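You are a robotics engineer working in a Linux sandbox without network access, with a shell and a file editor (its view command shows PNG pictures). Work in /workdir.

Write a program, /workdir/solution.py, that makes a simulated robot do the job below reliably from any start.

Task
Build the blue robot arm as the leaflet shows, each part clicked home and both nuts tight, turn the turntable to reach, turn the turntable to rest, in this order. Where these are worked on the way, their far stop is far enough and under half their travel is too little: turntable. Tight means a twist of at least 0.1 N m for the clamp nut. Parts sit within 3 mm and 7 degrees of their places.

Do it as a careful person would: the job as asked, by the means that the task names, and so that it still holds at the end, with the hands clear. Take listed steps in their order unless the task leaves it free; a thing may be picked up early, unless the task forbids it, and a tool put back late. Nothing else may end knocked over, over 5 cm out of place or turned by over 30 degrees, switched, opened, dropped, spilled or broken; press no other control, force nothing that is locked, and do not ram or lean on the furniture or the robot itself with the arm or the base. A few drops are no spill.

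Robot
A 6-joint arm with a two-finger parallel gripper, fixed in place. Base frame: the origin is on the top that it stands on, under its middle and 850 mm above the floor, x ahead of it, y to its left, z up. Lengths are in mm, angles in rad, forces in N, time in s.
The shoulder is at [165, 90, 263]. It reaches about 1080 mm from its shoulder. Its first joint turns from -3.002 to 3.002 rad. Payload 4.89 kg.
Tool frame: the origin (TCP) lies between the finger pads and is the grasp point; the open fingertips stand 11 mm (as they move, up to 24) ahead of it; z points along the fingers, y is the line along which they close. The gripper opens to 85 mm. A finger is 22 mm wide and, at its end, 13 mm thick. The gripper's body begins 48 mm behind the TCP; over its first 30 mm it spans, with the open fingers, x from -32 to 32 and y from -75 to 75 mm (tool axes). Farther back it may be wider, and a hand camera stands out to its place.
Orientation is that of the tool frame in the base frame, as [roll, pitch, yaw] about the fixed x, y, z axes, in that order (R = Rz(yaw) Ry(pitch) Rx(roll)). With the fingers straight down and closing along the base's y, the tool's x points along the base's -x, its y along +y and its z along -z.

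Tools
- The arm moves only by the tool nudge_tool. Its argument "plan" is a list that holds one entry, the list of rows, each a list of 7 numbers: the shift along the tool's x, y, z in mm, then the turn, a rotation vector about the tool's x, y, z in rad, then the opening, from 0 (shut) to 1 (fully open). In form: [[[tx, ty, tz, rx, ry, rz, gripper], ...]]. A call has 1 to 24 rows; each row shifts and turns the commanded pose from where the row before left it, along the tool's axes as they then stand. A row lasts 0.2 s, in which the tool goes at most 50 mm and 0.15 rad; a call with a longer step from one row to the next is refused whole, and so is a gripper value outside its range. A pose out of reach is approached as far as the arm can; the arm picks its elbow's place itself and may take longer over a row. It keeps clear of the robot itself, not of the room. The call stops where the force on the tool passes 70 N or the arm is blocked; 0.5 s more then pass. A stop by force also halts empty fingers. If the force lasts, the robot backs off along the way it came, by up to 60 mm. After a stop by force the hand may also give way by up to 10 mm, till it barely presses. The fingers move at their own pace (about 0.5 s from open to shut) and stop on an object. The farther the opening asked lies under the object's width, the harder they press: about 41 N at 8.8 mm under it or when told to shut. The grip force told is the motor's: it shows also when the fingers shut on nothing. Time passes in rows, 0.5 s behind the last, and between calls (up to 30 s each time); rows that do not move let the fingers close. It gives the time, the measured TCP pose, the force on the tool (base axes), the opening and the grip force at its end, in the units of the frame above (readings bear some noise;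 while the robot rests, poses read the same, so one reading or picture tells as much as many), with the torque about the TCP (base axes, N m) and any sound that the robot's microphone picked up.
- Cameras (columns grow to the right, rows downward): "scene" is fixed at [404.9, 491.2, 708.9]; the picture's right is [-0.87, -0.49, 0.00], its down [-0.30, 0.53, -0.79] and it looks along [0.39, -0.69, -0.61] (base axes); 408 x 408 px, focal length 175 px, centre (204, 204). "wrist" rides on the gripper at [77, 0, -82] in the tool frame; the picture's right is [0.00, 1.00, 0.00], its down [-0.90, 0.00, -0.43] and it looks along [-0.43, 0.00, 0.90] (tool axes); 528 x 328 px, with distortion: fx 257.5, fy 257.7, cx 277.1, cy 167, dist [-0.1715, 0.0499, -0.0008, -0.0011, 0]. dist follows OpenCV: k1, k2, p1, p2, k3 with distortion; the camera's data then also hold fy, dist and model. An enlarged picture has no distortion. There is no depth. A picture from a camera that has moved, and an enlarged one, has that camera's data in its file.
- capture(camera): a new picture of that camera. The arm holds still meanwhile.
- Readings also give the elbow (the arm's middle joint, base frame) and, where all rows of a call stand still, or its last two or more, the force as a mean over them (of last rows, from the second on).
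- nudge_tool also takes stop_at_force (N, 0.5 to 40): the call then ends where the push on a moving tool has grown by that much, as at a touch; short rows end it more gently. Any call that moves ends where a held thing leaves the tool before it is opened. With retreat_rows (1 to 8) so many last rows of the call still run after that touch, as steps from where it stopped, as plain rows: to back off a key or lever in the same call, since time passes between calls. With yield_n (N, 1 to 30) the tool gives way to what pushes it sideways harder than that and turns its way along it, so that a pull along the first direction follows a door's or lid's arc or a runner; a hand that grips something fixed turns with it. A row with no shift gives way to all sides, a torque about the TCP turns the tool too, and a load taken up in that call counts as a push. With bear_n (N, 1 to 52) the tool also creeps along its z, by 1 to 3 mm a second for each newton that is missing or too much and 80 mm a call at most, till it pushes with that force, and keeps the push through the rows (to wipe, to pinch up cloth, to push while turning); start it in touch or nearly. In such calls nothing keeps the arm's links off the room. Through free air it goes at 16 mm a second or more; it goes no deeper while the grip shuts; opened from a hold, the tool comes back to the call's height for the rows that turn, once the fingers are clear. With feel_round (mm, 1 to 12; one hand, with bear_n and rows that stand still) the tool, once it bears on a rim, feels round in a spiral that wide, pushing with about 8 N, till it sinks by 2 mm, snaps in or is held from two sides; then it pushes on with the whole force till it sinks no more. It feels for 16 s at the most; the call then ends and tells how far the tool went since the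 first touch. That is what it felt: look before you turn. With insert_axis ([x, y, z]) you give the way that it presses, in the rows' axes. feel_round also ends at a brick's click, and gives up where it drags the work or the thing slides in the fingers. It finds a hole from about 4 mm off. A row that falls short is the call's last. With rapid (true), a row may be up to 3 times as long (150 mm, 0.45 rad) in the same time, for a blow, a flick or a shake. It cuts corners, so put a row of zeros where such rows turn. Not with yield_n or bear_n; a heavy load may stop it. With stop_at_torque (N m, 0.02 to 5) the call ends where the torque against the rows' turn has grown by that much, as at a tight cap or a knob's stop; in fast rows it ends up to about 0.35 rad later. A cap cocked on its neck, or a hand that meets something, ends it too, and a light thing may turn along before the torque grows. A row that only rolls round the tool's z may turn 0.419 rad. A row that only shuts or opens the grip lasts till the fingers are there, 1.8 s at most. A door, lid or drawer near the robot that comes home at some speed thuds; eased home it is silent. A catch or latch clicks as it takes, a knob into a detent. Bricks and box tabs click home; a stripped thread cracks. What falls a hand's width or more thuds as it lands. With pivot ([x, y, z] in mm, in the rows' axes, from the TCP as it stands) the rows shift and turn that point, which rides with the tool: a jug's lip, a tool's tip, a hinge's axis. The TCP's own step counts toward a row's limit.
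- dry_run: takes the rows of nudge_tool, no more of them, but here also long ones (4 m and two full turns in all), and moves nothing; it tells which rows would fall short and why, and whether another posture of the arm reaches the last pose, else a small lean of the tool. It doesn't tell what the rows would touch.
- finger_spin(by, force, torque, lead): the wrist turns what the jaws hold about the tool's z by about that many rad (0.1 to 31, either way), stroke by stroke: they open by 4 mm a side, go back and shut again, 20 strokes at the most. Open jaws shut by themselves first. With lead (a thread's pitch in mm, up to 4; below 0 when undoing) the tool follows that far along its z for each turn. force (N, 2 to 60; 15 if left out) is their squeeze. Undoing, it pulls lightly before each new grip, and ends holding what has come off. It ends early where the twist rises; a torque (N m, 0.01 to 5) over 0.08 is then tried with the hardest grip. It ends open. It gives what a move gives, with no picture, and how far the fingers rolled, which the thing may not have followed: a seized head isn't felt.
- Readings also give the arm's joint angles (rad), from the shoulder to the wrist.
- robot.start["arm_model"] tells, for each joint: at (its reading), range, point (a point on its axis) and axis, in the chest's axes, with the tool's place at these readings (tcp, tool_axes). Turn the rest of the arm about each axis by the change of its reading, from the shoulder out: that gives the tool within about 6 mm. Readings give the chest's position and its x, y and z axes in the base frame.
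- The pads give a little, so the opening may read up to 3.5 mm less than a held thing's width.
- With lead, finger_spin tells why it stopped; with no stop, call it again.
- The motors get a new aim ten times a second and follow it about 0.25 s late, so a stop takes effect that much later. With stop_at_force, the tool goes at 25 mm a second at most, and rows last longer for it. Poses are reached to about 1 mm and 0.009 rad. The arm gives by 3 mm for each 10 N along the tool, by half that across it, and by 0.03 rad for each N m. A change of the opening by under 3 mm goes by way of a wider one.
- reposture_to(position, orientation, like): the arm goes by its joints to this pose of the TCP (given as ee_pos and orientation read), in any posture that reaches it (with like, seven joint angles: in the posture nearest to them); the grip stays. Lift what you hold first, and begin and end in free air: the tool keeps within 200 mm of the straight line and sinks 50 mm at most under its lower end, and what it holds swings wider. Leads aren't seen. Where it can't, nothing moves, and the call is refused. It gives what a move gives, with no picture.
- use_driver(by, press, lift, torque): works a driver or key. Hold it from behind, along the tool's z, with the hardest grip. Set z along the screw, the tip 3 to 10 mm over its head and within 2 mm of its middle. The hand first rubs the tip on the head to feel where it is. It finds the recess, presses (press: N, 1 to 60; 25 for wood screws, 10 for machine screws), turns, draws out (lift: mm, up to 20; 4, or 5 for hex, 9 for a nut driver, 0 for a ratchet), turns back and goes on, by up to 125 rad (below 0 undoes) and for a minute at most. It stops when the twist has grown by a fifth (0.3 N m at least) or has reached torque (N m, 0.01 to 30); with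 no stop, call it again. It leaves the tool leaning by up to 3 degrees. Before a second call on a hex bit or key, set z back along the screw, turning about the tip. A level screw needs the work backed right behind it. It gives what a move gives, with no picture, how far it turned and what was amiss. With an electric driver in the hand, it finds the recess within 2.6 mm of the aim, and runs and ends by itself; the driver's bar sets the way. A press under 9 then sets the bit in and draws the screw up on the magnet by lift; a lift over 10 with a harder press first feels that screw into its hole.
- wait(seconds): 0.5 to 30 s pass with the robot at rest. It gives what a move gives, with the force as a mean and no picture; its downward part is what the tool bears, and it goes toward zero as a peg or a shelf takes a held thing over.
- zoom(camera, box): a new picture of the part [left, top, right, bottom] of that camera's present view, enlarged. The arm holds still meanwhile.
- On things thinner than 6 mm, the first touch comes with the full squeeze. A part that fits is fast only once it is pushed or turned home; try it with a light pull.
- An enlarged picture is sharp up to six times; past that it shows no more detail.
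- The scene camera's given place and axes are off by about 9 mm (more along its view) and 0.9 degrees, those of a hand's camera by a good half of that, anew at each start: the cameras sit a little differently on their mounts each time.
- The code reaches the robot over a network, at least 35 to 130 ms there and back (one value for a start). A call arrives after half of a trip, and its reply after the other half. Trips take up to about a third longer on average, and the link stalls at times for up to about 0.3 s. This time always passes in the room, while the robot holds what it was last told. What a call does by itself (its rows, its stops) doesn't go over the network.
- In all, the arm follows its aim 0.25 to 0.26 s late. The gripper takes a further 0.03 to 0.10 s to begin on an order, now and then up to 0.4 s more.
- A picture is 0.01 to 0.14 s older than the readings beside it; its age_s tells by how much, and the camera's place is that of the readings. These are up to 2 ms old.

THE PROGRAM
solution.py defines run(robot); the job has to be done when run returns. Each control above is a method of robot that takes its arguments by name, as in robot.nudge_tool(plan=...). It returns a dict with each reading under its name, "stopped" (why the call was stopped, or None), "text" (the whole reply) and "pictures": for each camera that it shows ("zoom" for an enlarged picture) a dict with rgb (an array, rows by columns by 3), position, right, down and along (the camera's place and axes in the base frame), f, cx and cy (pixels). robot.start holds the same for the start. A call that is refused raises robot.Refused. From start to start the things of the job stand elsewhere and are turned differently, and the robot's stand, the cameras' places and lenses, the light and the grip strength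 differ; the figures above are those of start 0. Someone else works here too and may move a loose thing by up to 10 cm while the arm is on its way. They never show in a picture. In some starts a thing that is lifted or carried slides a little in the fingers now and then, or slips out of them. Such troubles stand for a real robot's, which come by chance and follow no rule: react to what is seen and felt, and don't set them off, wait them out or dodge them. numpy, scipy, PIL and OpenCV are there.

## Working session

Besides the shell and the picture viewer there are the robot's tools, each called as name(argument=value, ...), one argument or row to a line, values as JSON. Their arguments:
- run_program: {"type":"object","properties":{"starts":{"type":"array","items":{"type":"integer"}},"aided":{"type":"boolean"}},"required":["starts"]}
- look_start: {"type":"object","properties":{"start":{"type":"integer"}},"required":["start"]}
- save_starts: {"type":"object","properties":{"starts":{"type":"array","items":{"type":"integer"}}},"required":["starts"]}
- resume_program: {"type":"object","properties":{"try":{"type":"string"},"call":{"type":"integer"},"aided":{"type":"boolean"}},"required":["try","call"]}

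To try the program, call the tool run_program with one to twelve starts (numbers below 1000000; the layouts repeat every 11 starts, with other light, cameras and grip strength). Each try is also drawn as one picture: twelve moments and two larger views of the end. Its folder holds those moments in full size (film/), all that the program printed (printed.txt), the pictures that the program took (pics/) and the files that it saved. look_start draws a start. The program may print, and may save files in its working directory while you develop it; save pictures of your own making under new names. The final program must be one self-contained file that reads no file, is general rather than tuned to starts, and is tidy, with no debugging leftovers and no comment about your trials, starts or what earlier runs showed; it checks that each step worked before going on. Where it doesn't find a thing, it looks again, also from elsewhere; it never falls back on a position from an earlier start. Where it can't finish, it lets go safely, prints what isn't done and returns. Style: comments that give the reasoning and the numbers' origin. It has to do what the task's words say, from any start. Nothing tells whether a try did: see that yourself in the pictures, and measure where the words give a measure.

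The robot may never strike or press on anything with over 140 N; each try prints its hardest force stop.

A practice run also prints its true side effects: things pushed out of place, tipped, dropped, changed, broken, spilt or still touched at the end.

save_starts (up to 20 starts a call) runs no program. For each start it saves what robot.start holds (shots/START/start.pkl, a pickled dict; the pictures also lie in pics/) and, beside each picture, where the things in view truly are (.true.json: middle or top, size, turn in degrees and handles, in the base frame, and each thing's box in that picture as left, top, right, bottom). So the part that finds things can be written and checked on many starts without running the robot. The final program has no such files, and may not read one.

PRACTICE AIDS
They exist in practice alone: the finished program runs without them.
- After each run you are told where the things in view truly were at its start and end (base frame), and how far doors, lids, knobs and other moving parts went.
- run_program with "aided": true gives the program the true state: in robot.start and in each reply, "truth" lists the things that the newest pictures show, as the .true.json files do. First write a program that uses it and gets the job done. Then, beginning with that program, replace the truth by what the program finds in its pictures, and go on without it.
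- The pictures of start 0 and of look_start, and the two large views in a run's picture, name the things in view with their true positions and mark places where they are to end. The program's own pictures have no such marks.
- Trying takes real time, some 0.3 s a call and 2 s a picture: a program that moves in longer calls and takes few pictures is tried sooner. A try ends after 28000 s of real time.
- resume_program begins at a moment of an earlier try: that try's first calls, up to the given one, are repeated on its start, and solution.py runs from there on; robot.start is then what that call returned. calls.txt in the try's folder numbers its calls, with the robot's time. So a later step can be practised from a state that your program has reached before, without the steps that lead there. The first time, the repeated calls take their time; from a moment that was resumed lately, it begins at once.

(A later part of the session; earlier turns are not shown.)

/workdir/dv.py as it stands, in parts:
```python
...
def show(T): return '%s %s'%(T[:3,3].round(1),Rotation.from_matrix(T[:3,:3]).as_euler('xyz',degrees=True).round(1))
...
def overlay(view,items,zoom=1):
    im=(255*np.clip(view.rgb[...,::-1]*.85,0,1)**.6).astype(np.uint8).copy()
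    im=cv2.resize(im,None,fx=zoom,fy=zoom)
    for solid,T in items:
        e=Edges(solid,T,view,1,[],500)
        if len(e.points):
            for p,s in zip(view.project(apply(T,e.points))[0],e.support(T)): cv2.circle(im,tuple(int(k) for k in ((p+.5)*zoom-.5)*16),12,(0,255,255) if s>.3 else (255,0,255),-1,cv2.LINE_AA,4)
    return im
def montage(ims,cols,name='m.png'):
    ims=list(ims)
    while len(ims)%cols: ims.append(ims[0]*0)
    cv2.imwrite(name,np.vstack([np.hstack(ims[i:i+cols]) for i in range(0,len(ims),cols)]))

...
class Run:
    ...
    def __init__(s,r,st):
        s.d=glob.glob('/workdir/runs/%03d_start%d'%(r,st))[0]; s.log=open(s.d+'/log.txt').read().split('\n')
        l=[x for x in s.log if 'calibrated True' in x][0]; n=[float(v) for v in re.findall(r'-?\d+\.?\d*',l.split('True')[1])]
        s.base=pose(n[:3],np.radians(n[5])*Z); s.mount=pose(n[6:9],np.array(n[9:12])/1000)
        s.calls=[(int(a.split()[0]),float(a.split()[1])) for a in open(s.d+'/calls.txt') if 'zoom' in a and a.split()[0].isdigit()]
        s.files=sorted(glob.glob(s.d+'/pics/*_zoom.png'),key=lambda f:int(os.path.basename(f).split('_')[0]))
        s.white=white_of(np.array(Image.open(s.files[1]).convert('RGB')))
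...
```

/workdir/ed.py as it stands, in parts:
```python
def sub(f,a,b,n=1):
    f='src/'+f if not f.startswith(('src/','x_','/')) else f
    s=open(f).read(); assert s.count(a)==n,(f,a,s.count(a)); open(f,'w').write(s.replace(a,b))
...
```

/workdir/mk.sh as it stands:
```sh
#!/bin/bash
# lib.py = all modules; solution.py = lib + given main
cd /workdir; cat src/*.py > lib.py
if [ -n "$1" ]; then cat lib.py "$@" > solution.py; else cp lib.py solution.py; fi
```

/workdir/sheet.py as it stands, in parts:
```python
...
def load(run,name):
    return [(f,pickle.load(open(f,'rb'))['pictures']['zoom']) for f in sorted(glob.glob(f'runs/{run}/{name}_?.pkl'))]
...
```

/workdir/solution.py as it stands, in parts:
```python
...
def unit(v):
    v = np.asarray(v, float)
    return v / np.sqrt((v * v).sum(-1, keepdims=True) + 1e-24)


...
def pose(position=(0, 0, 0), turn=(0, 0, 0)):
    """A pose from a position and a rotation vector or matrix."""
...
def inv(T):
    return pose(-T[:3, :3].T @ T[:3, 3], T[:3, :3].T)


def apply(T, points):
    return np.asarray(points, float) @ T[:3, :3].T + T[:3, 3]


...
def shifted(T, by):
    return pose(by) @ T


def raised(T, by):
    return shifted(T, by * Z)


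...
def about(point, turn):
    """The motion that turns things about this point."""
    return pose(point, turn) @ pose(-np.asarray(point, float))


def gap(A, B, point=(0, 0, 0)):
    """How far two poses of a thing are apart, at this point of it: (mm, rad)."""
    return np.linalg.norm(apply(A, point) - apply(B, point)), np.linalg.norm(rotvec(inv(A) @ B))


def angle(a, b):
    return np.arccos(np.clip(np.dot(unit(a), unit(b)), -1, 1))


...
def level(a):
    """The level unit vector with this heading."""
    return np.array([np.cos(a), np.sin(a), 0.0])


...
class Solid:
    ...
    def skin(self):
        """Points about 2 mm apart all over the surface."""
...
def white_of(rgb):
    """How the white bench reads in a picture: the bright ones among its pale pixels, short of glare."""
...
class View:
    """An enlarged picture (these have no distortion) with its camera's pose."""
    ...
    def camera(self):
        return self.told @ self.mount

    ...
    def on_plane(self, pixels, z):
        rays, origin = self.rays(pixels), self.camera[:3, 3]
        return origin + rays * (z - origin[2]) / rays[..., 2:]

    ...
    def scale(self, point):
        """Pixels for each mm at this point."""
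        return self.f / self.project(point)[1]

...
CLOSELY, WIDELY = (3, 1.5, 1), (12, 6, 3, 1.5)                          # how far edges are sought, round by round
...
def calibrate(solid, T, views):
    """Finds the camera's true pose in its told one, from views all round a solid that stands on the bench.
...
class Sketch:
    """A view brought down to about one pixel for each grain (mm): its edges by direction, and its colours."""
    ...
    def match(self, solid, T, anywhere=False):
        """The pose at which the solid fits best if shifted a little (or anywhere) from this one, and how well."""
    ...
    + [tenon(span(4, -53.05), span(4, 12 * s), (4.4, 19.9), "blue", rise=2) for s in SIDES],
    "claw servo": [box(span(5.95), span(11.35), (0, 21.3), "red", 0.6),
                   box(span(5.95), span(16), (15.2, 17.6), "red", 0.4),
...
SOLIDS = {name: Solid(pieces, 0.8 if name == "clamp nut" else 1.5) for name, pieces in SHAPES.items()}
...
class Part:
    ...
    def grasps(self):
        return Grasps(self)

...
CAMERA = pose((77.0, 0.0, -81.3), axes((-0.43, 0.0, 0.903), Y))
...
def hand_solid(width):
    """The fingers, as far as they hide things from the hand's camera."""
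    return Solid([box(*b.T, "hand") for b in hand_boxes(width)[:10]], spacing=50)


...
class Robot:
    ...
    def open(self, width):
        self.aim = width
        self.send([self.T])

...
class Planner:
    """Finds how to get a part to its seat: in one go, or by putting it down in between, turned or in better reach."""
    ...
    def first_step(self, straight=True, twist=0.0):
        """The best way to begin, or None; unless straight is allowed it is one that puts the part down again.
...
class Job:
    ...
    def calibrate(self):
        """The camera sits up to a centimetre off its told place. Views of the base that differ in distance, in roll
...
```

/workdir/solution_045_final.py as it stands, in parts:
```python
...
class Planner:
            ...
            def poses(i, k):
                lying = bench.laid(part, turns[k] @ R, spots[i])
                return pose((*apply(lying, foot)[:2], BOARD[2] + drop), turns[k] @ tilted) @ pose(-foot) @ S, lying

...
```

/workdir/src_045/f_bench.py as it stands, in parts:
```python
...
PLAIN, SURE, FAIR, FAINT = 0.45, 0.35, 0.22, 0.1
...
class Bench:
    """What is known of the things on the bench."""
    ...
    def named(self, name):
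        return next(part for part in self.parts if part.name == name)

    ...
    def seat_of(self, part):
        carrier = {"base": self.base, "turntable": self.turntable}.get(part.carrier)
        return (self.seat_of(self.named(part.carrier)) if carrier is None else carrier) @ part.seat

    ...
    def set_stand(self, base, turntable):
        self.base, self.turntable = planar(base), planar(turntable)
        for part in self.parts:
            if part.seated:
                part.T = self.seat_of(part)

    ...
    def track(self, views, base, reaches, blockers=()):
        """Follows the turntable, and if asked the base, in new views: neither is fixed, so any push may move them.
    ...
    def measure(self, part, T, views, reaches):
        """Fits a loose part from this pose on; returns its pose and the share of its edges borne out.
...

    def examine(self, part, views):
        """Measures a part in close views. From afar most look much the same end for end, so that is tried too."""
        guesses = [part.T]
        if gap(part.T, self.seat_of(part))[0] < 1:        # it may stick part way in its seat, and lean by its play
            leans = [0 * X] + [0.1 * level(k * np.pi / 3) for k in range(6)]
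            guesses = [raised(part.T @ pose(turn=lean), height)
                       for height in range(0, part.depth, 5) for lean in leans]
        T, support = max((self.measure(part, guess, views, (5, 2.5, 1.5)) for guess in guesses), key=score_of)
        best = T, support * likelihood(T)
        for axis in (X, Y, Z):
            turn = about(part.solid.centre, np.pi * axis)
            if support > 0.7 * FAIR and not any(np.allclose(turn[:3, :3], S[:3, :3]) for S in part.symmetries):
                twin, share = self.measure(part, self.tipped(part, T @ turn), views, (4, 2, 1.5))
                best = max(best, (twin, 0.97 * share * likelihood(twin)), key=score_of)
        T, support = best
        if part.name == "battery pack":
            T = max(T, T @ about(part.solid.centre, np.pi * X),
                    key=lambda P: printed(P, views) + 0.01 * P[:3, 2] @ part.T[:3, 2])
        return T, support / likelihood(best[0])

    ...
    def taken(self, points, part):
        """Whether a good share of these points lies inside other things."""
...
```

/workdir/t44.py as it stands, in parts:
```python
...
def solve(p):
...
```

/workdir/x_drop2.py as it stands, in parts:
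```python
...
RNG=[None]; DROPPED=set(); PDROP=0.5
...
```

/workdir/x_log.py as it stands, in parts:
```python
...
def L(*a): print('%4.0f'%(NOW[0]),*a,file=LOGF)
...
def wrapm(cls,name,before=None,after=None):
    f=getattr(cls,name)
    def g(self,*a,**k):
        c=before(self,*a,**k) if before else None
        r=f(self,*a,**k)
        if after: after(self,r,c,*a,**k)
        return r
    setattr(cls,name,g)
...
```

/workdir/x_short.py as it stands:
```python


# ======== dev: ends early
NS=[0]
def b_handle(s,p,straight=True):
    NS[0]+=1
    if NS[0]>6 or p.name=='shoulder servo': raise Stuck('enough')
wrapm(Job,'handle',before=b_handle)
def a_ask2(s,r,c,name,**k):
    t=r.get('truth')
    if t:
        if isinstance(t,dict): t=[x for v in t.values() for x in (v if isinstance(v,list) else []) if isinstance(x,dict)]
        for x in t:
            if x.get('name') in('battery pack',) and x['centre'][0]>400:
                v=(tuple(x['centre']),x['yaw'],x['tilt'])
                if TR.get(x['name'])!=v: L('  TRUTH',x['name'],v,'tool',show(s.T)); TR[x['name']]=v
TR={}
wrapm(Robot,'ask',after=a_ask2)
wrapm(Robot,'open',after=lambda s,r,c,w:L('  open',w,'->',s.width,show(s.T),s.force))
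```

```bash
cd /workdir; cat > e12.py <<'E'
from ed import sub
sub('src/f_bench.py','''    def examine(self, part, views):
        """Measures a part in close views. From afar most look much the same end for end, so that is tried too."""
        guesses = [part.T]
        if gap(part.T, self.seat_of(part))[0] < 1:        # it may stick part way in its seat, and lean by its play
            leans = [0 * X] + [0.1 * level(k * np.pi / 3) for k in range(6)]
            guesses = [raised(part.T @ pose(turn=lean), height)
                       for height in range(0, part.depth, 5) for lean in leans]
        T, support = max((self.measure(part, guess, views, (5, 2.5, 1.5)) for guess in guesses), key=score_of)
''','''    def perched(self, part, views):
        """Looks for a part that has toppled over its seat and lies on the work, at any slant; returns its pose and the
        share of its edges borne out. Its height is not known, so it is put where the views' sight lines to it meet."""
        solid, seat, guesses = part.solid, self.seat_of(part), []
        middle = apply(seat, solid.centre)
        sketches = [Sketch(view, view.scale(middle) / view.scale(view.on_plane(view.centre_pixel, 0))) for view in views]
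        for tilt, k, turn in itertools.product(np.arange(0.25, 1.8, 0.25), range(12), (0, -0.3, 0.3)):
            T = about(middle, tilt * level(k * np.pi / 6)) @ about(middle, turn * Z) @ seat
            matches = [sketch.match(solid, T, anywhere=True) for sketch in sketches]
            spots = [apply(P, solid.centre) for P, _ in matches]
            rays = [unit(spot - view.camera[:3, 3]) for spot, view in zip(spots, views)]
            across = [1.01 * np.eye(3) - np.outer(ray, ray) for ray in rays]      # the 0.01 lets a single view do
            meeting = np.linalg.solve(sum(across), sum(A @ spot for A, spot in zip(across, spots)))
            if all(np.linalg.norm(A @ (spot - meeting)) < 4 for A, spot in zip(across, spots)):
                guesses.append((shifted(T, meeting - middle), sum(score for _, score in matches)))
        fits = [self.measure(part, T, views, (5, 2.5, 1.5)) for T, _ in sorted(guesses, key=score_of)[-10:]]
        return max(((T, support) for T, support in fits if not self.taken(apply(T, solid.skin[::5]), part)),
                   key=score_of, default=(seat, 0.0))

    def examine(self, part, views):
        """Measures a part in close views. From afar most look much the same end for end, so that is tried too."""
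        guesses, fell_in = [part.T], gap(part.T, self.seat_of(part))[0] < 1
        if fell_in:                   # it may stick part way in its seat, and lean by its play
            leans = [0 * X] + [0.1 * level(k * np.pi / 3) for k in range(6)]
            guesses = [raised(part.T @ pose(turn=lean), height)
                       for height in range(0, part.depth, 5) for lean in leans]
        T, support = max((self.measure(part, guess, views, (5, 2.5, 1.5)) for guess in guesses), key=score_of)
        if fell_in and support < SURE:
            T, support = max((T, support), self.perched(part, views), key=score_of)
''')
E
python e12.py; ./mk.sh; awk 'length>120' solution.py; cat > t_perch.py <<'E'
from dv import *
d='runs/045_start144'
z=[int(l.split()[0]) for l in open(d+'/calls.txt') if l.split()[-1]=='zoom']
fs=sorted(glob.glob(d+'/pics/*_zoom.png'),key=lambda f:int(os.path.basename(f).split('_')[0]))
mount=np.eye(4); white=white_of(np.array(Image.open(fs[1]).convert('RGB')))
def view(i):
    j=json.load(open(fs[i][:-3]+'json')); j['rgb']=np.array(Image.open(fs[i]).convert('RGB'))
    v=View(j,mount,white); v.hand=hand_solid(85),v.told@inv(CAMERA); return v
print(z[:14],[round(view(i).f) for i in range(12)])
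B=pose((759.7,-469.7,0),-np.pi/4*Z)
k=int(sys.argv[1]); T,s=calibrate(SOLIDS['stand'],B,[view(i) for i in range(k,k+6)]); print(show(T),s,show(mount))
b=Bench(); b.set_stand(T,T); b.board=pose((505.8,-498.5,0),-np.pi/4*Z)
p=b.named('claw servo')
for q in b.parts[:b.parts.index(p)]: q.seated=True; q.T=b.seat_of(q)
vs=[view(z.index(551)),view(z.index(554))]
print(b.track(vs,False,WIDELY),show(b.turntable))
p.T=b.seat_of(p); t=time.time(); P,s=b.examine(p,vs); print(show(P),s,apply(P,p.solid.centre),time.time()-t)
montage([overlay(v,[(p.solid,P)]) for v in vs],2); p.T=P
pl=Planner(b,p); st=pl.first_step(); print(st and (st.g,st.room,st.straight,st.cost,p.grasps.width[st.g],np.degrees(angle((st.T@p.grasps.G[st.g])[:3,2],-Z))))
# false alarms: other parts sought over their empty seats in these views
for q in b.parts[-2:]:
    q.T=b.seat_of(q); print(q.name,b.perched(q,vs)[1]); q.T=None
E
python t_perch.py 3
```

```text
        sketches = [Sketch(view, view.scale(middle) / view.scale(view.on_plane(view.centre_pixel, 0))) for view in views]
[4, 6, 8, 11, 14, 17, 20, 24, 27, 30, 33, 36, 39, 42] [220, 460, 602, 898, 462, 369, 478, 470, 471, 220, 514, 516]
[ 759.9 -469.6    0. ] [  0.    0.  -44.9] [np.float64(0.6048845310004632), np.float64(0.5696266473776064), np.float64(0.6074000239681198), np.float64(0.5756710289734299), np.float64(0.648978912926851), np.float64(0.6395181573953495)] [-0.7 -4.9  7.5] [ 0.5 -0.3 -0.5]
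0.4067151301605326 [ 759.7 -468.     0. ] [  0.   0. -45.]
[ 632.2 -383.3  245.4] [ -5.1 -71.3 -42.7] 0.5526115789918202 [ 622.92 -372.92  250.08] 4.187892198562622
(np.int64(229), 12.0, True, np.float64(6.633188041168847), np.float64(32.0), np.float64(56.39459668538107))
green claw finger 0.10346855371002237
blue claw finger 0.18279191810478354
```

```bash
cd /workdir; cat x_drop.py; echo ------; cat x_drop2.py; echo -----; cat x_common.py x_short.py | head -70
```

```text
# ======== dev stress test: opens the fingers on the way, to exercise the recovery
RNG=[None]; DROPPED=set(); PDROP=0.3
_travel=Job.travel
def true_of(arm,name,cam='scene'):
    r=arm.robot.capture(camera=cam); key=name.split()[-1] if 'nut' in name or 'finger' in name else name
    return [(t['centre'],t.get('yaw'),t.get('tilt')) for t in r.get('truth',[]) if key in t['name']]
def travel(self,goal,opening=None):
    arm,p=self.arm,self.held
    if RNG[0] is None: RNG[0]=np.random.default_rng(int(arm.lens['rgb'].sum())+SEED)
    if p and p not in DROPPED:
        DROPPED.add(p)
        if RNG[0].random()<PDROP:
            stops=Course(Space(self.bench,[p],arm.T[:3,3]),[(np.eye(4),swept(round(arm.width))),(self.H,p.solid.boxes)]).way(arm.T,goal)
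            if stops:
                poses=[T for A,B in zip([arm.T]+stops,stops) for T in between(A,B)]
                k=RNG[0].integers(len(poses))
                arm.follow(poses[:k+1]); at=apply(arm.T@self.H,p.solid.centre)
                arm.open(min(FULL,arm.width+14)); arm.move(raised(arm.T,25)); arm.open(0); arm.call('wait',seconds=1)
                L('  DROP',p.name,'%d/%d'%(k+1,len(poses)),at,'->',true_of(arm,p.name))
                self.check_hold()
    return _travel(self,goal,opening)
Job.travel=travel
SEED=3
------

# ======== dev stress test: opens the fingers on the way, to exercise the recovery
RNG=[None]; DROPPED=set(); PDROP=0.5
_travel=Job.travel
def true_of(arm,name,cam='scene'):
    r=arm.robot.capture(camera=cam); key=name.split()[-1] if 'nut' in name or 'finger' in name else name
    return [(t['centre'],t.get('yaw'),t.get('tilt')) for t in r.get('truth',[]) if key in t['name']]
def travel(self,goal,opening=None):
    arm,p=self.arm,self.held
    if RNG[0] is None: RNG[0]=np.random.default_rng(int(arm.lens['rgb'].sum())+SEED)
    if p and p not in DROPPED and np.linalg.norm((goal@self.H-self.bench.seat_of(p))[:2,3])<10:
        DROPPED.add(p)
        if RNG[0].random()<PDROP:
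            stops=Course(Space(self.bench,[p],arm.T[:3,3]),[(np.eye(4),swept(round(arm.width))),(self.H,p.solid.boxes)]).way(arm.T,goal)
            if stops:
                poses=[T for A,B in zip([arm.T]+stops,stops) for T in between(A,B)]
                k=len(poses)-1
                arm.follow(poses[:k+1]); at=apply(arm.T@self.H,p.solid.centre)
                arm.open(min(FULL,arm.width+7)); arm.move(raised(arm.T,20)); arm.open(0); arm.call('wait',seconds=1)
                L('  DROP',p.name,'%d/%d'%(k+1,len(poses)),at,'->',true_of(arm,p.name))
                self.check_hold()
    return _travel(self,goal,opening)
Job.travel=travel
SEED=3
-----
import time,pickle
np.set_printoptions(suppress=True,precision=2,linewidth=200)
def P0(t,rpy): return pose(t,Rotation.from_euler('xyz',rpy,degrees=True).as_matrix())
KNOWN={'base':P0((868.5,204.6,0),(0,0,.05)),'battery pack':P0((918.35,-79.25,8),(0,0,80.9)),'control board':P0((995.2,20.9,0),(0,0,-62.07)),'clamp bar':P0((699.55,70.75,8),(0,0,-2.9)),
'clamp nut':P0((540.5,4.7,8),(0,0,0)),'nut2':P0((1073.6,-26,0),(0,0,0)),'elbow servo':P0((601.45,-3.32,8),(0,0,-4.9)),'shoulder servo':P0((607,95.9,6.7),(11.94,-8.72,-144.07)),'servo clip':P0((468.8,-47.95,4.4),(0.6,-9.64,8.76)),
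'forearm':P0((611.04,-100.35,0),(0,0,179.62)),'claw plate':P0((837.5,56.7,8),(0,0,3.04)),'claw servo':P0((706.83,112.55,0),(0,0,-155.9)),'green claw finger':P0((768.58,-14.27,8),(0,0,-3.8)),'upper arm':P0((452.2,28.76,11.74),(89.92,-.25,153.07)),
'blue claw finger':P0((809,-78,14),(0,0,131))@pose(-SOLIDS['blue claw finger'].centre)}
def show(T): return '%s %s'%(T[:3,3],Rotation.from_matrix(T[:3,:3]).as_euler('xyz',degrees=True))
class Dev(Robot):
    n=0
    def call(s,name,**a):
        t=time.time();r=super().call(name,**a)
        extra=[l for l in r['text'].split('\n') if l.split(':')[0] not in('time','ee_pos','orientation','wrist_force','ft_torque','width','grasp_force','joint angles','elbow',"joints allow a turn about the tool's z of",'chest position','chest axes')]
        if s.verbose or extra: print('  %.1f'%r['time'],name[:6],{k:v for k,v in a.items() if k!='plan'},s.T[:3,3],'F',s.force,'M',s.torque,'w',s.width,r['grasp_force'],extra,'rt%.1f'%(time.time()-t))
        return r
    verbose=False
    def look(s,*a,**k):
        v=super().look(*a,**k); v.tool=s.T; pickle.dump((v.rgb.astype(np.float16),v.f,v.centre,v.told,v.mount,v.hand[1],s.width,s.T),open('v%03d.pkl'%Dev.n,'wb')); v.n=Dev.n; Dev.n+=1
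        return v
def overlay(view,items,name):
    im=(255*np.clip(view.rgb[...,::-1]*.85,0,1)**.6).astype(np.uint8).copy()
    for solid,T in items:
        e=Edges(solid,T,view,1,[],700)
        if len(e.points):
            for p,s in zip(view.project(apply(T,e.points))[0],e.support(T)): cv2.circle(im,tuple(int(k) for k in p*16),14,(0,255,255) if s>.3 else (255,0,255),-1,cv2.LINE_AA,4)
    cv2.imwrite(name+'.png',im)
def grasp(point,close,approach,width,depth):
    z=unit(approach);y=unit(close)
    return pose(np.array(point)+z*(depth-fingertip(width)),np.column_stack([np.cross(y,z),y,z]))
def up(T,h): return shifted(T,Z*h)
def back(T,h): return T@pose(-Z*h)
def travel(r,G,h=150):
    r.move(up(r.T,max(0,h-r.T[2,3])),up(G,max(0,h-G[2,3])),G)
def pick(r,name,G,width,P=None,h=150):
    P=KNOWN[name] if P is None else P
    r.aim=min(FULL,width+16); travel(r,back(P@G,90),h); r.settle(back(P@G,90),within=(1,.01))
    v=r.look(apply(P,SOLIDS[name].centre),SOLIDS[name].reach*2.2); P2,s=fit(SOLIDS[name],P,[v],(3,1.5,1),loose=(5,5,.5,.03,.03,.2)); print(name,'seen',show(P2),s,'cam',show(inv(r.T)@v.told))
    r.move(back(P2@G,12)); print('settle',r.settle(back(P2@G,12))); r.move(P2@G,stop_at_force=8); print('settle',r.settle(P2@G))
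    r.open(0); print('gripped',r.width,r.reply['grasp_force'],r.force); H=inv(r.T)@P2
    r.move(up(r.T,40),step=20)
    return inhand(r,name,H)
def inhand(r,name,H):
    S=SOLIDS[name];v=r.look(apply(r.T@H,S.centre),min(S.reach*2.2,90),r.T)
    H2,s=fit(S,H,[v],(3,1.5,1),loose=(2,2,2,.03,.1,.03)); print('in hand',s,'moved',apply(H2,S.centre)-apply(H,S.centre),np.degrees(rotvec(H2@inv(H))),'w',r.width); overlay(v,[(S,H2)],'o%03d'%v.n)
    return H2
def place(r,name,H,seat,drop,h=150,push=20,width=None):
    G=seat@inv(H); travel(r,up(G,drop+15),h); H=inhand(r,name,H); G=seat@inv(H)
    r.move(up(G,drop+3)); print('settle',r.settle(up(G,drop+3),H[:3,3]))
    r.verbose=True
    for f in(5,8,8,8,8):
        r.move(shifted(r.T,-Z*((r.T@H)[2,3]-seat[2,3]+5)),step=3,stop_at_force=f); print('   rel',show(inv(seat)@r.T@H))
        if 'click' in r.reply['text'] or r.force[2]>push: break
    r.open(r.width+10); r.move(up(r.T,25),step=10); r.verbose=False
    r.move(up(r.T,50)); S=SOLIDS[name]
    v=r.look(apply(seat,S.centre),S.reach*2.4);T,s=fit(S,seat,[v],(3,1.5,1),loose=(2,2,2,.1,.1,.1)); print('seated',s,show(inv(seat)@T)); overlay(v,[(S,T)],'o%03d'%v.n)
    return T
def start(robot):
    r=Dev(robot); r.mount=pose([0.844,2.011,-2.755],[-0.00468,0.0099,0.0104]); r.white=np.array([215,205,190.]); return r
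def choose(name,seat,*a):
    P=KNOWN[name]
    for sg in(1,-1):
        G=grasp(a[0],np.array(a[1])*sg,*a[2:])
        if links(P@G) is not None and links(seat@G) is not None: return G
    print('no grasp',name,roll_of(P@G),roll_of(seat@G)); return G
SEAT={'battery pack':('base',(98.2,31.9,9)),'control board':('base',(98,-22,15.5)),'shoulder servo':('base',(0,8.2,68.5)),'clamp bar':('base',(0,16.1,88.4)),
'clamp nut':('base',(-34,16.1,96.3)),'nut2':('base',(34,16.1,96.3)),'upper arm':('shoulder servo',(-10,-27.85,21.6)),'elbow servo':('upper arm',(-11.5,13.7,101.1)),'servo clip':('upper arm',(-11.5,22,96)),
'forearm':('elbow servo',(-7.95,-24.25,17.5)),'claw plate':('forearm',(-101,0,21.8)),'claw servo':('claw plate',(-26.05,0,4.4)),'green claw finger':('claw plate',(-53.05,-12,4.4)),'blue claw finger':('claw plate',(-53.05,12,4.4))}
SOLIDS['nut2']=SOLIDS['clamp nut']
def seat_of(n): return KNOWN['base'] if n=='base' else seat_of(SEAT[n][0])@pose(SEAT[n][1])
def tilt(a): return np.array([np.sin(a),0,-np.cos(a)])
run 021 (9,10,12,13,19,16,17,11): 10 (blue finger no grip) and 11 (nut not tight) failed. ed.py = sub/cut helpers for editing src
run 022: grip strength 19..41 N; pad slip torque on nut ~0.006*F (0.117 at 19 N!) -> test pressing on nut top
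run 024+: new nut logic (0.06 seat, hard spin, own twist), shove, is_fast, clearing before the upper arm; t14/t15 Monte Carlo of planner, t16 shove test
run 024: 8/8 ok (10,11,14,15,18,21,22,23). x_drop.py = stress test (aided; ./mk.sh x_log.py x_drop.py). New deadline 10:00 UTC
```

View /workdir/m.png

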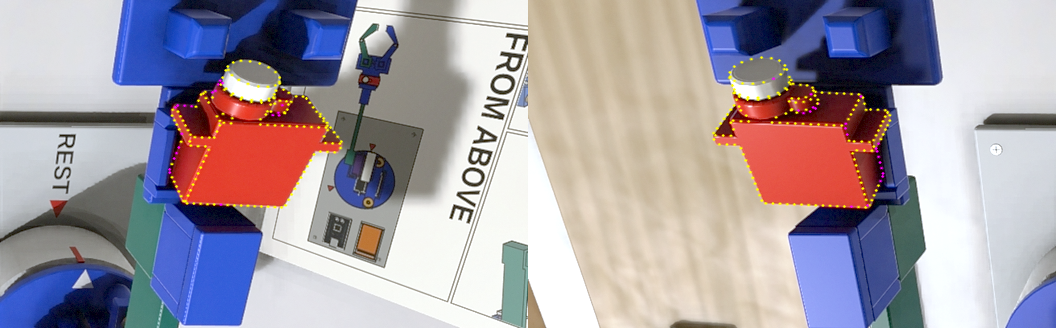

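```bash
cd /workdir; python - <<'E'
from ed import sub
sub('src/f_bench.py','''        sketches = [Sketch(view, view.scale(middle) / view.scale(view.on_plane(view.centre_pixel, 0))) for view in views]
''','''        # A sketch's grain holds on the bench: these have one pixel for each mm at the seat's height.
        grains = [view.scale(middle) / view.scale(view.on_plane(view.centre_pixel, 0)) for view in views]
        sketches = list(map(Sketch, views, grains))
''')
s=open('x_drop2.py').read()
s=s.replace("PDROP=0.5","PDROP=0.55").replace("                k=len(poses)-1\n","                k=len(poses)-1; poses[k]=shifted(poses[k],RNG[0].uniform(3,8)*level(RNG[0].uniform(0,6.3)))\n")
s=s.replace("if RNG[0].random()<PDROP:","if RNG[0].random()<(0.9 if p.name=='claw servo' else 0 if p.threaded else PDROP):")
s+='''
wrapm(Bench,'perched',after=lambda s,r,c,p,v:L('  PERCH',p.name,'%.2f'%r[1],'mid',apply(r[0],p.solid.centre),'tilt %.0f'%np.degrees(angle(r[0][:3,2],Z)),[overlay(w,[(p.solid,r[0])],'perch') for w in v]))
'''
open('x_drop3.py','w').write(s)
E
./mk.sh x_log.py x_drop3.py; python -c "import solution"; nproc
```

```text
2
```

run_program(
  starts=[144,141,145,150],
  aided=true,
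)

```text
start 144: the program ran to its end; ended at 2211 s after 1194 calls; force stops 0; side effects: none; picture: runs/046_start144/film.png
truly, at the start (base frame, mm): robot arm base middle [771.0, -481.0, 31.0], turned -45.0 degrees; clamp bar middle [785.0, -751.0, 4.0], turned -66.0 degrees; control board middle [737.0, -609.0, 10.0], turned 165.0 degrees; battery pack middle [565.0, -559.0, 19.0], turned 1.0 degrees; shoulder servo middle [486.0, -330.0, 24.0], turned -15.0 degrees; clamp nut middle [645.0, -616.0, 15.0], turned 176.0 degrees; clamp nut middle [482.0, -534.0, 15.0], turned 172.0 degrees; upper arm middle [317.0, -308.0, 19.0], turned -70.0 degrees; elbow servo middle [363.0, -204.0, 18.0], turned 167.0 degrees; servo clip middle [268.0, -263.0, 13.0], turned -83.0 degrees; forearm middle [380.0, -513.0, 26.0], turned 157.0 degrees; claw plate middle [563.0, -437.0, 19.0], turned 170.0 degrees; claw servo middle [473.0, -621.0, 15.0], turned -166.0 degrees; claw finger middle [359.0, -365.0, 14.0], turned 122.0 degrees; claw finger middle [605.0, -666.0, 14.0], turned -110.0 degrees; turntable middle [762.0, -467.0, 68.0], turned to 0.0 degrees (shut 0.0, open 120.0)
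truly, at the end (base frame, mm): robot arm base middle [771.0, -480.0, 31.0], turned -45.0 degrees; clamp bar middle [770.0, -458.0, 93.0], turned -45.0 degrees; control board middle [814.0, -554.0, 26.0], turned -44.0 degrees; battery pack middle [852.0, -515.0, 21.0], turned -44.0 degrees; shoulder servo middle [760.0, -468.0, 88.0], turned -45.0 degrees; clamp nut middle [747.0, -433.0, 104.0], turned -165.0 degrees; clamp nut middle [795.0, -481.0, 104.0], turned 172.0 degrees; upper arm middle [740.0, -459.0, 145.0], turned -44.0 degrees; elbow servo middle [735.0, -462.0, 209.0], turned -45.0 degrees; servo clip middle [745.0, -452.0, 199.0], turned 136.0 degrees; forearm middle [681.0, -434.0, 228.0], turned -45.0 degrees; claw plate middle [626.0, -379.0, 242.0], turned -45.0 degrees; claw servo middle [626.0, -379.0, 251.0], turned -45.0 degrees; claw finger middle [602.0, -330.0, 242.0], turned -45.0 degrees; claw finger middle [577.0, -355.0, 242.0], turned -44.0 degrees; turntable middle [762.0, -466.0, 68.0], turned to 0.0 degrees (shut 0.0, open 120.0)
truly, parts that move: turntable turns from 0 (shut) to 120 (open) degrees: 0 at the start, 0 to 120 on the way, 0 at the end
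elbow servo: it slipped out of the fingers
servo clip: it slipped out of the fingers
claw plate: it slipped out of the fingers
solution.py:2604: UserWarning: Gimbal lock detected. Setting third angle to zero since it is not possible to uniquely determine all angles.
  if after: after(self,r,c,*a,**k)
claw servo: it slipped out of the fingers
green claw finger: it slipped out of the fingers
green claw finger: it slipped out of the fingers
green claw finger: it slipped out of the fingers
blue claw finger: it slipped out of the fingers
The arm is built, and was turned to REACH and to REST.

start 141: the program ran to its end; ended at 1304 s after 581 calls; force stops 0; side effects: none; picture: runs/046_start141/film.png
truly, at the start (base frame, mm): robot arm base middle [885.0, 205.0, 31.0], turned 0.0 degrees; clamp bar middle [703.0, 108.0, 10.0], turned 70.0 degrees; control board middle [1037.0, 71.0, 10.0], turned 175.0 degrees; battery pack middle [889.0, -93.0, 17.0], turned 43.0 degrees; shoulder servo middle [500.0, -73.0, 27.0], turned 164.0 degrees; clamp nut middle [463.0, 123.0, 7.0], turned 25.0 degrees; clamp nut middle [411.0, -20.0, 7.0], turned 136.0 degrees; upper arm middle [444.0, 58.0, 23.0], turned -119.0 degrees; elbow servo middle [601.0, -9.0, 26.0], turned -5.0 degrees; servo clip middle [758.0, -104.0, 13.0], turned -172.0 degrees; forearm middle [596.0, -109.0, 10.0], turned 152.0 degrees; claw plate middle [863.0, 44.0, 19.0], turned 88.0 degrees; claw servo middle [816.0, 112.0, 15.0], turned 81.0 degrees; claw finger middle [756.0, -3.0, 14.0], turned 4.0 degrees; turntable middle [869.0, 208.0, 68.0], turned to 0.0 degrees (shut 0.0, open 120.0)
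truly, at the end (base frame, mm): robot arm base middle [884.0, 205.0, 31.0], turned 0.0 degrees; clamp bar middle [869.0, 222.0, 93.0], turned 0.0 degrees; control board middle [967.0, 183.0, 26.0], turned 0.0 degrees; battery pack middle [966.0, 237.0, 21.0], turned 0.0 degrees; shoulder servo middle [868.0, 207.0, 88.0], turned 0.0 degrees; clamp nut middle [834.0, 221.0, 104.0], turned 0.0 degrees; clamp nut middle [902.0, 221.0, 104.0], turned 139.0 degrees; upper arm middle [824.0, 317.0, 55.0], turned 25.0 degrees; elbow servo middle [601.0, -9.0, 26.0], turned -5.0 degrees; servo clip middle [758.0, -104.0, 13.0], turned -172.0 degrees; forearm middle [596.0, -109.0, 10.0], turned 152.0 degrees; claw plate middle [863.0, 44.0, 19.0], turned 88.0 degrees; claw servo middle [816.0, 112.0, 15.0], turned 81.0 degrees; claw finger middle [756.0, -3.0, 14.0], turned 4.0 degrees; claw finger middle [994.0, -52.0, 6.0], turned 140.0 degrees; turntable middle [868.0, 208.0, 68.0], turned to 0.0 degrees (shut 0.0, open 120.0)
truly, parts that move: turntable turns from 0 (shut) to 120 (open) degrees: 0 at the start, 0 to 0.6 on the way, 0 at the end; fifth-lowest-row far-right drawer slides from 0 (shut) to 118 (open) mm: 4 at the start, 4 to 4 on the way, 4 at the end; sweep button slides from 0 (shut) to 3 (open) mm: -0 at the start, -0 to -0 on the way, -0 at the end; servo tester switch turns from -12 (shut) to 12 (open) degrees: -12 at the start, -12 to -12 on the way, -12 at the end; servo horn turns from -92 (shut) to 92 (open) degrees: -0 at the start, -0 to -0 on the way, -0 at the end; servo angle dial turns from -90 (shut) to 90 (open) degrees: -0 at the start, -0 to -0 on the way, -0 at the end; motors drawer slides from 0 (shut) to 118 (open) mm: 0 at the start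, 0 to 0 on the way, 0 at the end
battery pack: it slipped out of the fingers
upper arm: it slipped out of the fingers
Giving up the upper arm was not found
Not done: the upper arm is not in; the elbow servo is not in; the servo clip is not in; the forearm is not in; the claw plate is not in; the claw servo is not in; the green claw finger is not in; the blue claw finger is not in; the turntable was not turned to REACH; the turntable was not turned back to REST.

start 145: the program ran to its end; ended at 2263 s after 1284 calls; force stops 0; side effects: none; picture: runs/046_start145/film.png
truly, at the start (base frame, mm): robot arm base middle [885.0, 205.0, 31.0], turned 0.0 degrees; clamp bar middle [447.0, -101.0, 4.0], turned -5.0 degrees; control board middle [914.0, 78.0, 18.0], turned -80.0 degrees; battery pack middle [861.0, -67.0, 19.0], turned 19.0 degrees; shoulder servo middle [426.0, 126.0, 19.0], turned 71.0 degrees; clamp nut middle [934.0, -23.0, 15.0], turned 81.0 degrees; clamp nut middle [592.0, -109.0, 7.0], turned -123.0 degrees; upper arm middle [521.0, 110.0, 23.0], turned 91.0 degrees; elbow servo middle [584.0, 62.0, 26.0], turned -168.0 degrees; servo clip middle [666.0, 127.0, 13.0], turned -2.0 degrees; forearm middle [505.0, -35.0, 28.0], turned -30.0 degrees; claw plate middle [830.0, 70.0, 19.0], turned 148.0 degrees; claw servo middle [683.0, 40.0, 23.0], turned 179.0 degrees; claw finger middle [696.0, -15.0, 14.0], turned 24.0 degrees; claw finger middle [735.0, 118.0, 11.0], turned 83.0 degrees; turntable middle [869.0, 208.0, 68.0], turned to 0.0 degrees (shut 0.0, open 120.0)
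truly, at the end (base frame, mm): robot arm base middle [884.0, 206.0, 31.0], turned 0.0 degrees; clamp bar middle [869.0, 221.0, 93.0], turned -1.0 degrees; control board middle [967.0, 184.0, 26.0], turned 0.0 degrees; battery pack middle [966.0, 238.0, 21.0], turned 0.0 degrees; shoulder servo middle [868.0, 207.0, 88.0], turned -1.0 degrees; clamp nut middle [902.0, 222.0, 104.0], turned 118.0 degrees; clamp nut middle [834.0, 221.0, 104.0], turned -75.0 degrees; upper arm middle [848.0, 199.0, 145.0], turned 0.0 degrees; elbow servo middle [846.0, 193.0, 209.0], turned -1.0 degrees; servo clip middle [846.0, 208.0, 199.0], turned 0.0 degrees; forearm middle [787.0, 177.0, 228.0], turned -1.0 degrees; claw plate middle [710.0, 178.0, 242.0], turned -1.0 degrees; claw servo middle [710.0, 178.0, 251.0], turned -1.0 degrees; claw finger middle [659.0, 196.0, 242.0], turned -1.0 degrees; claw finger middle [658.0, 162.0, 242.0], turned -1.0 degrees; turntable middle [868.0, 209.0, 68.0], turned to 0.0 degrees (shut 0.0, open 120.0)
truly, parts that move: turntable turns from 0 (shut) to 120 (open) degrees: 0 at the start, 0 to 120 on the way, 0 at the end
battery pack: it slipped out of the fingers
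upper arm: it slipped out of the fingers
forearm: it slipped out of the fingers
claw servo: it slipped out of the fingers
solution.py:2604: UserWarning: Gimbal lock detected. Setting third angle to zero since it is not possible to uniquely determine all angles.
  if after: after(self,r,c,*a,**k)
green claw finger: it slipped out of the fingers
blue claw finger: it slipped out of the fingers
The arm is built, and was turned to REACH and to REST.

start 150: the program ran to its end; ended at 578 s after 390 calls; force stops 0; side effects: none; picture: runs/046_start150/film.png
truly, at the start (base frame, mm): robot arm base middle [867.0, 200.0, 31.0], turned -3.0 degrees; clamp bar middle [858.0, 41.0, 9.0], turned -179.0 degrees; control board middle [965.0, 53.0, 10.0], turned 121.0 degrees; battery pack middle [619.0, -89.0, 18.0], turned 79.0 degrees; shoulder servo middle [519.0, 128.0, 19.0], turned 85.0 degrees; clamp nut middle [798.0, 4.0, 15.0], turned 179.0 degrees; upper arm middle [421.0, 69.0, 27.0], turned 110.0 degrees; elbow servo middle [358.0, -35.0, 18.0], turned -103.0 degrees; servo clip middle [555.0, -46.0, 21.0], turned 121.0 degrees; forearm middle [719.0, -85.0, 28.0], turned -164.0 degrees; claw plate middle [712.0, 56.0, 19.0], turned 3.0 degrees; claw servo middle [459.0, -100.0, 15.0], turned -61.0 degrees; claw finger middle [722.0, 0.0, 14.0], turned 179.0 degrees; claw finger middle [604.0, 105.0, 10.0], turned -167.0 degrees; turntable middle [851.0, 204.0, 68.0], turned to 0.0 degrees (shut 0.0, open 120.0); plywood parts board middle [610.0, 5.0, 12.0], turned 0.0 degrees
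truly, at the end (base frame, mm): robot arm base middle [867.0, 200.0, 31.0], turned -4.0 degrees; clamp bar middle [814.0, 310.0, 4.0], turned -14.0 degrees; shoulder servo middle [851.0, 203.0, 88.0], turned -4.0 degrees; clamp nut middle [798.0, 4.0, 15.0], turned 179.0 degrees; upper arm middle [421.0, 69.0, 27.0], turned 110.0 degrees; elbow servo middle [358.0, -35.0, 18.0], turned -103.0 degrees; servo clip middle [555.0, -46.0, 21.0], turned 121.0 degrees; forearm middle [719.0, -85.0, 28.0], turned -164.0 degrees; claw plate middle [712.0, 56.0, 19.0], turned 3.0 degrees; claw servo middle [459.0, -100.0, 15.0], turned -61.0 degrees; claw finger middle [722.0, 0.0, 14.0], turned 179.0 degrees; claw finger middle [604.0, 105.0, 10.0], turned -167.0 degrees; turntable middle [851.0, 204.0, 68.0], turned to 0.0 degrees (shut 0.0, open 120.0); plywood parts board middle [610.0, 5.0, 12.0], turned 0.0 degrees
truly, parts that move: turntable turns from 0 (shut) to 120 (open) degrees: 0 at the start, 0 to 0 on the way, 0 at the end; proto drawer slides from 0 (shut) to 118 (open) mm: 0 at the start, 0 to 0 on the way, 0 at the end; fifth-lowest-row far-right drawer slides from 0 (shut) to 118 (open) mm: 4 at the start, 4 to 4 on the way, 4 at the end
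battery pack: it slipped out of the fingers
clamp bar: it slipped out of the fingers
Giving up the clamp bar was not found
Not done: the clamp bar is not in; the left clamp nut is not in; the right clamp nut is not in; the upper arm is not in; the elbow servo is not in; the servo clip is not in; the forearm is not in; the claw plate is not in; the claw servo is not in; the green claw finger is not in; the blue claw finger is not in; the turntable was not turned to REACH; the turntable was not turned back to REST.
```

```bash
cd /workdir; ./mk.sh; for s in 144 141 145 150; do echo "== $s"; grep -E "DROP|PERCH|END" runs/046_start$s/log.txt | sed "s/\['o.*//" | cut -c1-190; done; echo; tail -22 runs/046_start141/log.txt | cut -c1-150 | head -12; grep -A9 "DROP clamp bar" runs/046_start150/log.txt | cut -c1-150
```

```text
== 144
 936   DROP elbow servo 26/26 [ 733.8 -467.7  229.5] -> [([670.0, -495.0, 23.0], -19.0, 90)]
 946   PERCH elbow servo 0.10 mid [ 707.3 -508.7  214.2] tilt 43 
1097   DROP servo clip 20/20 [ 747.6 -458.   235.7] -> [([775.0, -619.0, 7.0], 47.0, 90)]
1106   PERCH servo clip 0.15 mid [ 727.3 -438.5  230.5] tilt 46 
1350   DROP claw plate 24/24 [ 633.5 -381.1  272.5] -> [([506.0, -328.0, 10.0], -9.0, 177)]
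1358   PERCH claw plate 0.12 mid [ 691.  -441.3  157.3] tilt 88 
1556   DROP claw servo 25/25 [ 632.2 -376.5  271.2] -> [([626.0, -380.0, 254.0], -46.0, 24)]
1641   DROP green claw finger 21/21 [ 577.7 -352.2  270.8] -> [([359.0, -365.0, 14.0], 122.0, 0), ([544.0, -249.0, 5.0], 62.0, 178)]
1649   PERCH green claw finger 0.05 mid [ 600.1 -379.3  263. ] tilt 102 
1859   PERCH green claw finger 0.05 mid [ 617.3 -335.   274.6] tilt 75 
2211 END rt 1801 cpu 467
== 141
 154   DROP battery pack 16/16 [969.8 228.7  42.3] -> [([969.0, 229.0, 30.0], 0.0, 0)]
 164   PERCH battery pack 0.37 mid [969.5 228.6  29.3] tilt 1 
 954   DROP upper arm 29/29 [849.  202.6 174.8] -> [([824.0, 317.0, 55.0], 25.0, 154)]
 965   PERCH upper arm 0.10 mid [823.  200.7 172.2] tilt 102 
1304 END rt 1371 cpu 557
== 145
 129   DROP battery pack 14/14 [967.7 243.3  41.9] -> [([967.0, 238.0, 25.0], 1.0, 20)]
 855   DROP upper arm 26/26 [845.7 195.6 175.4] -> [([799.0, 209.0, 23.0], -85.0, 78)]
 865   PERCH upper arm 0.13 mid [792.9 195.2  91.1] tilt 99 
1111   DROP forearm 18/18 [791.3 179.7 259.9] -> [([634.0, 194.0, 7.0], 160.0, 90)]
1119   PERCH forearm 0.07 mid [717.5 142.1 133.5] tilt 57 
1403   DROP claw servo 30/30 [680.9  41.   86.6] -> [([705.0, 112.0, 6.0], -39.0, 90)]
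1663   DROP green claw finger 19/19 [655.  161.5 270.2] -> [([696.0, -15.0, 14.0], 24.0, 0), ([484.0, 135.0, 5.0], 79.0, 178)]
1672   PERCH green claw finger 0.04 mid [690.6 168.4 279.4] tilt 86 
1925   DROP blue claw finger 18/18 [660.1 197.  266.9] -> [([550.0, 176.0, 5.0], -178.0, 178), ([659.0, 159.0, 242.0], 0.0, 0)]
1933   PERCH blue claw finger 0.17 mid [681.6 178.2 230.2] tilt 104 
2263 END rt 1793 cpu 455
== 150
 134   DROP battery pack 23/23 [950.8 231.9  42.1] -> [([951.0, 230.0, 26.0], -2.0, 21)]
 310   DROP clamp bar 10/10 [853.1 223.3 119.9] -> [([814.0, 310.0, 4.0], -14.0, 0)]
 320   PERCH clamp bar 0.13 mid [846.1 240.3  83.7] tilt 55 
 578 END rt 573 cpu 208

1061   search 9 {'upper arm': 0.0}
1167   search 23 {'upper arm': 0.0}
1271   search 23 {'upper arm': 0.0}
1271 GIVING UP Traceback (most recent call last):
  File "solution.py", line 2652, in run
    try: job.do()
         ~~~~~~^^
  File "solution.py", line 2567, in do
    self.build()
    ~~~~~~~~~~^^
  File "solution.py", line 2515, in build
    self.handle(part, straight)
 310   DROP clamp bar 10/10 [853.1 223.3 119.9] -> [([814.0, 310.0, 4.0], -14.0, 0)]
 310   SETBACK it slipped out of the fingers
 312 == clamp bar  rt 345 cpu 117
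 320   PERCH clamp bar 0.13 mid [846.1 240.3  83.7] tilt 55 ['o17', 'o18']
 320   examine 0.13 [844.4 237.6  81.5][-50.7  24.7 -11.8] moved 26.1 0.96 ['o19', 'o20']
 320   search 2 {'clamp bar': 0.0}
 338   search 2 {'clamp bar': 0.0}
 371   search 9 {'clamp bar': 0.0}
 456   search 23 {'clamp bar': 0.0}
 552   search 23 {'clamp bar': 0.0}
```

```bash
cd /workdir; ./mk.sh; python -c "import solution; print('imports')"; grep -cE "open\(['\"]|pickle|imwrite|wrapm|truth|\bL\(|DROPPED|PDROP" solution.py; awk 'length>120' solution.py | wc -l; diff solution.py solution_045_final.py | grep -c '^[<>]'; cp solution.py solution_047_final.py; rm -rf src_047; cp -r src src_047
```

```text
imports
0
0
27
```

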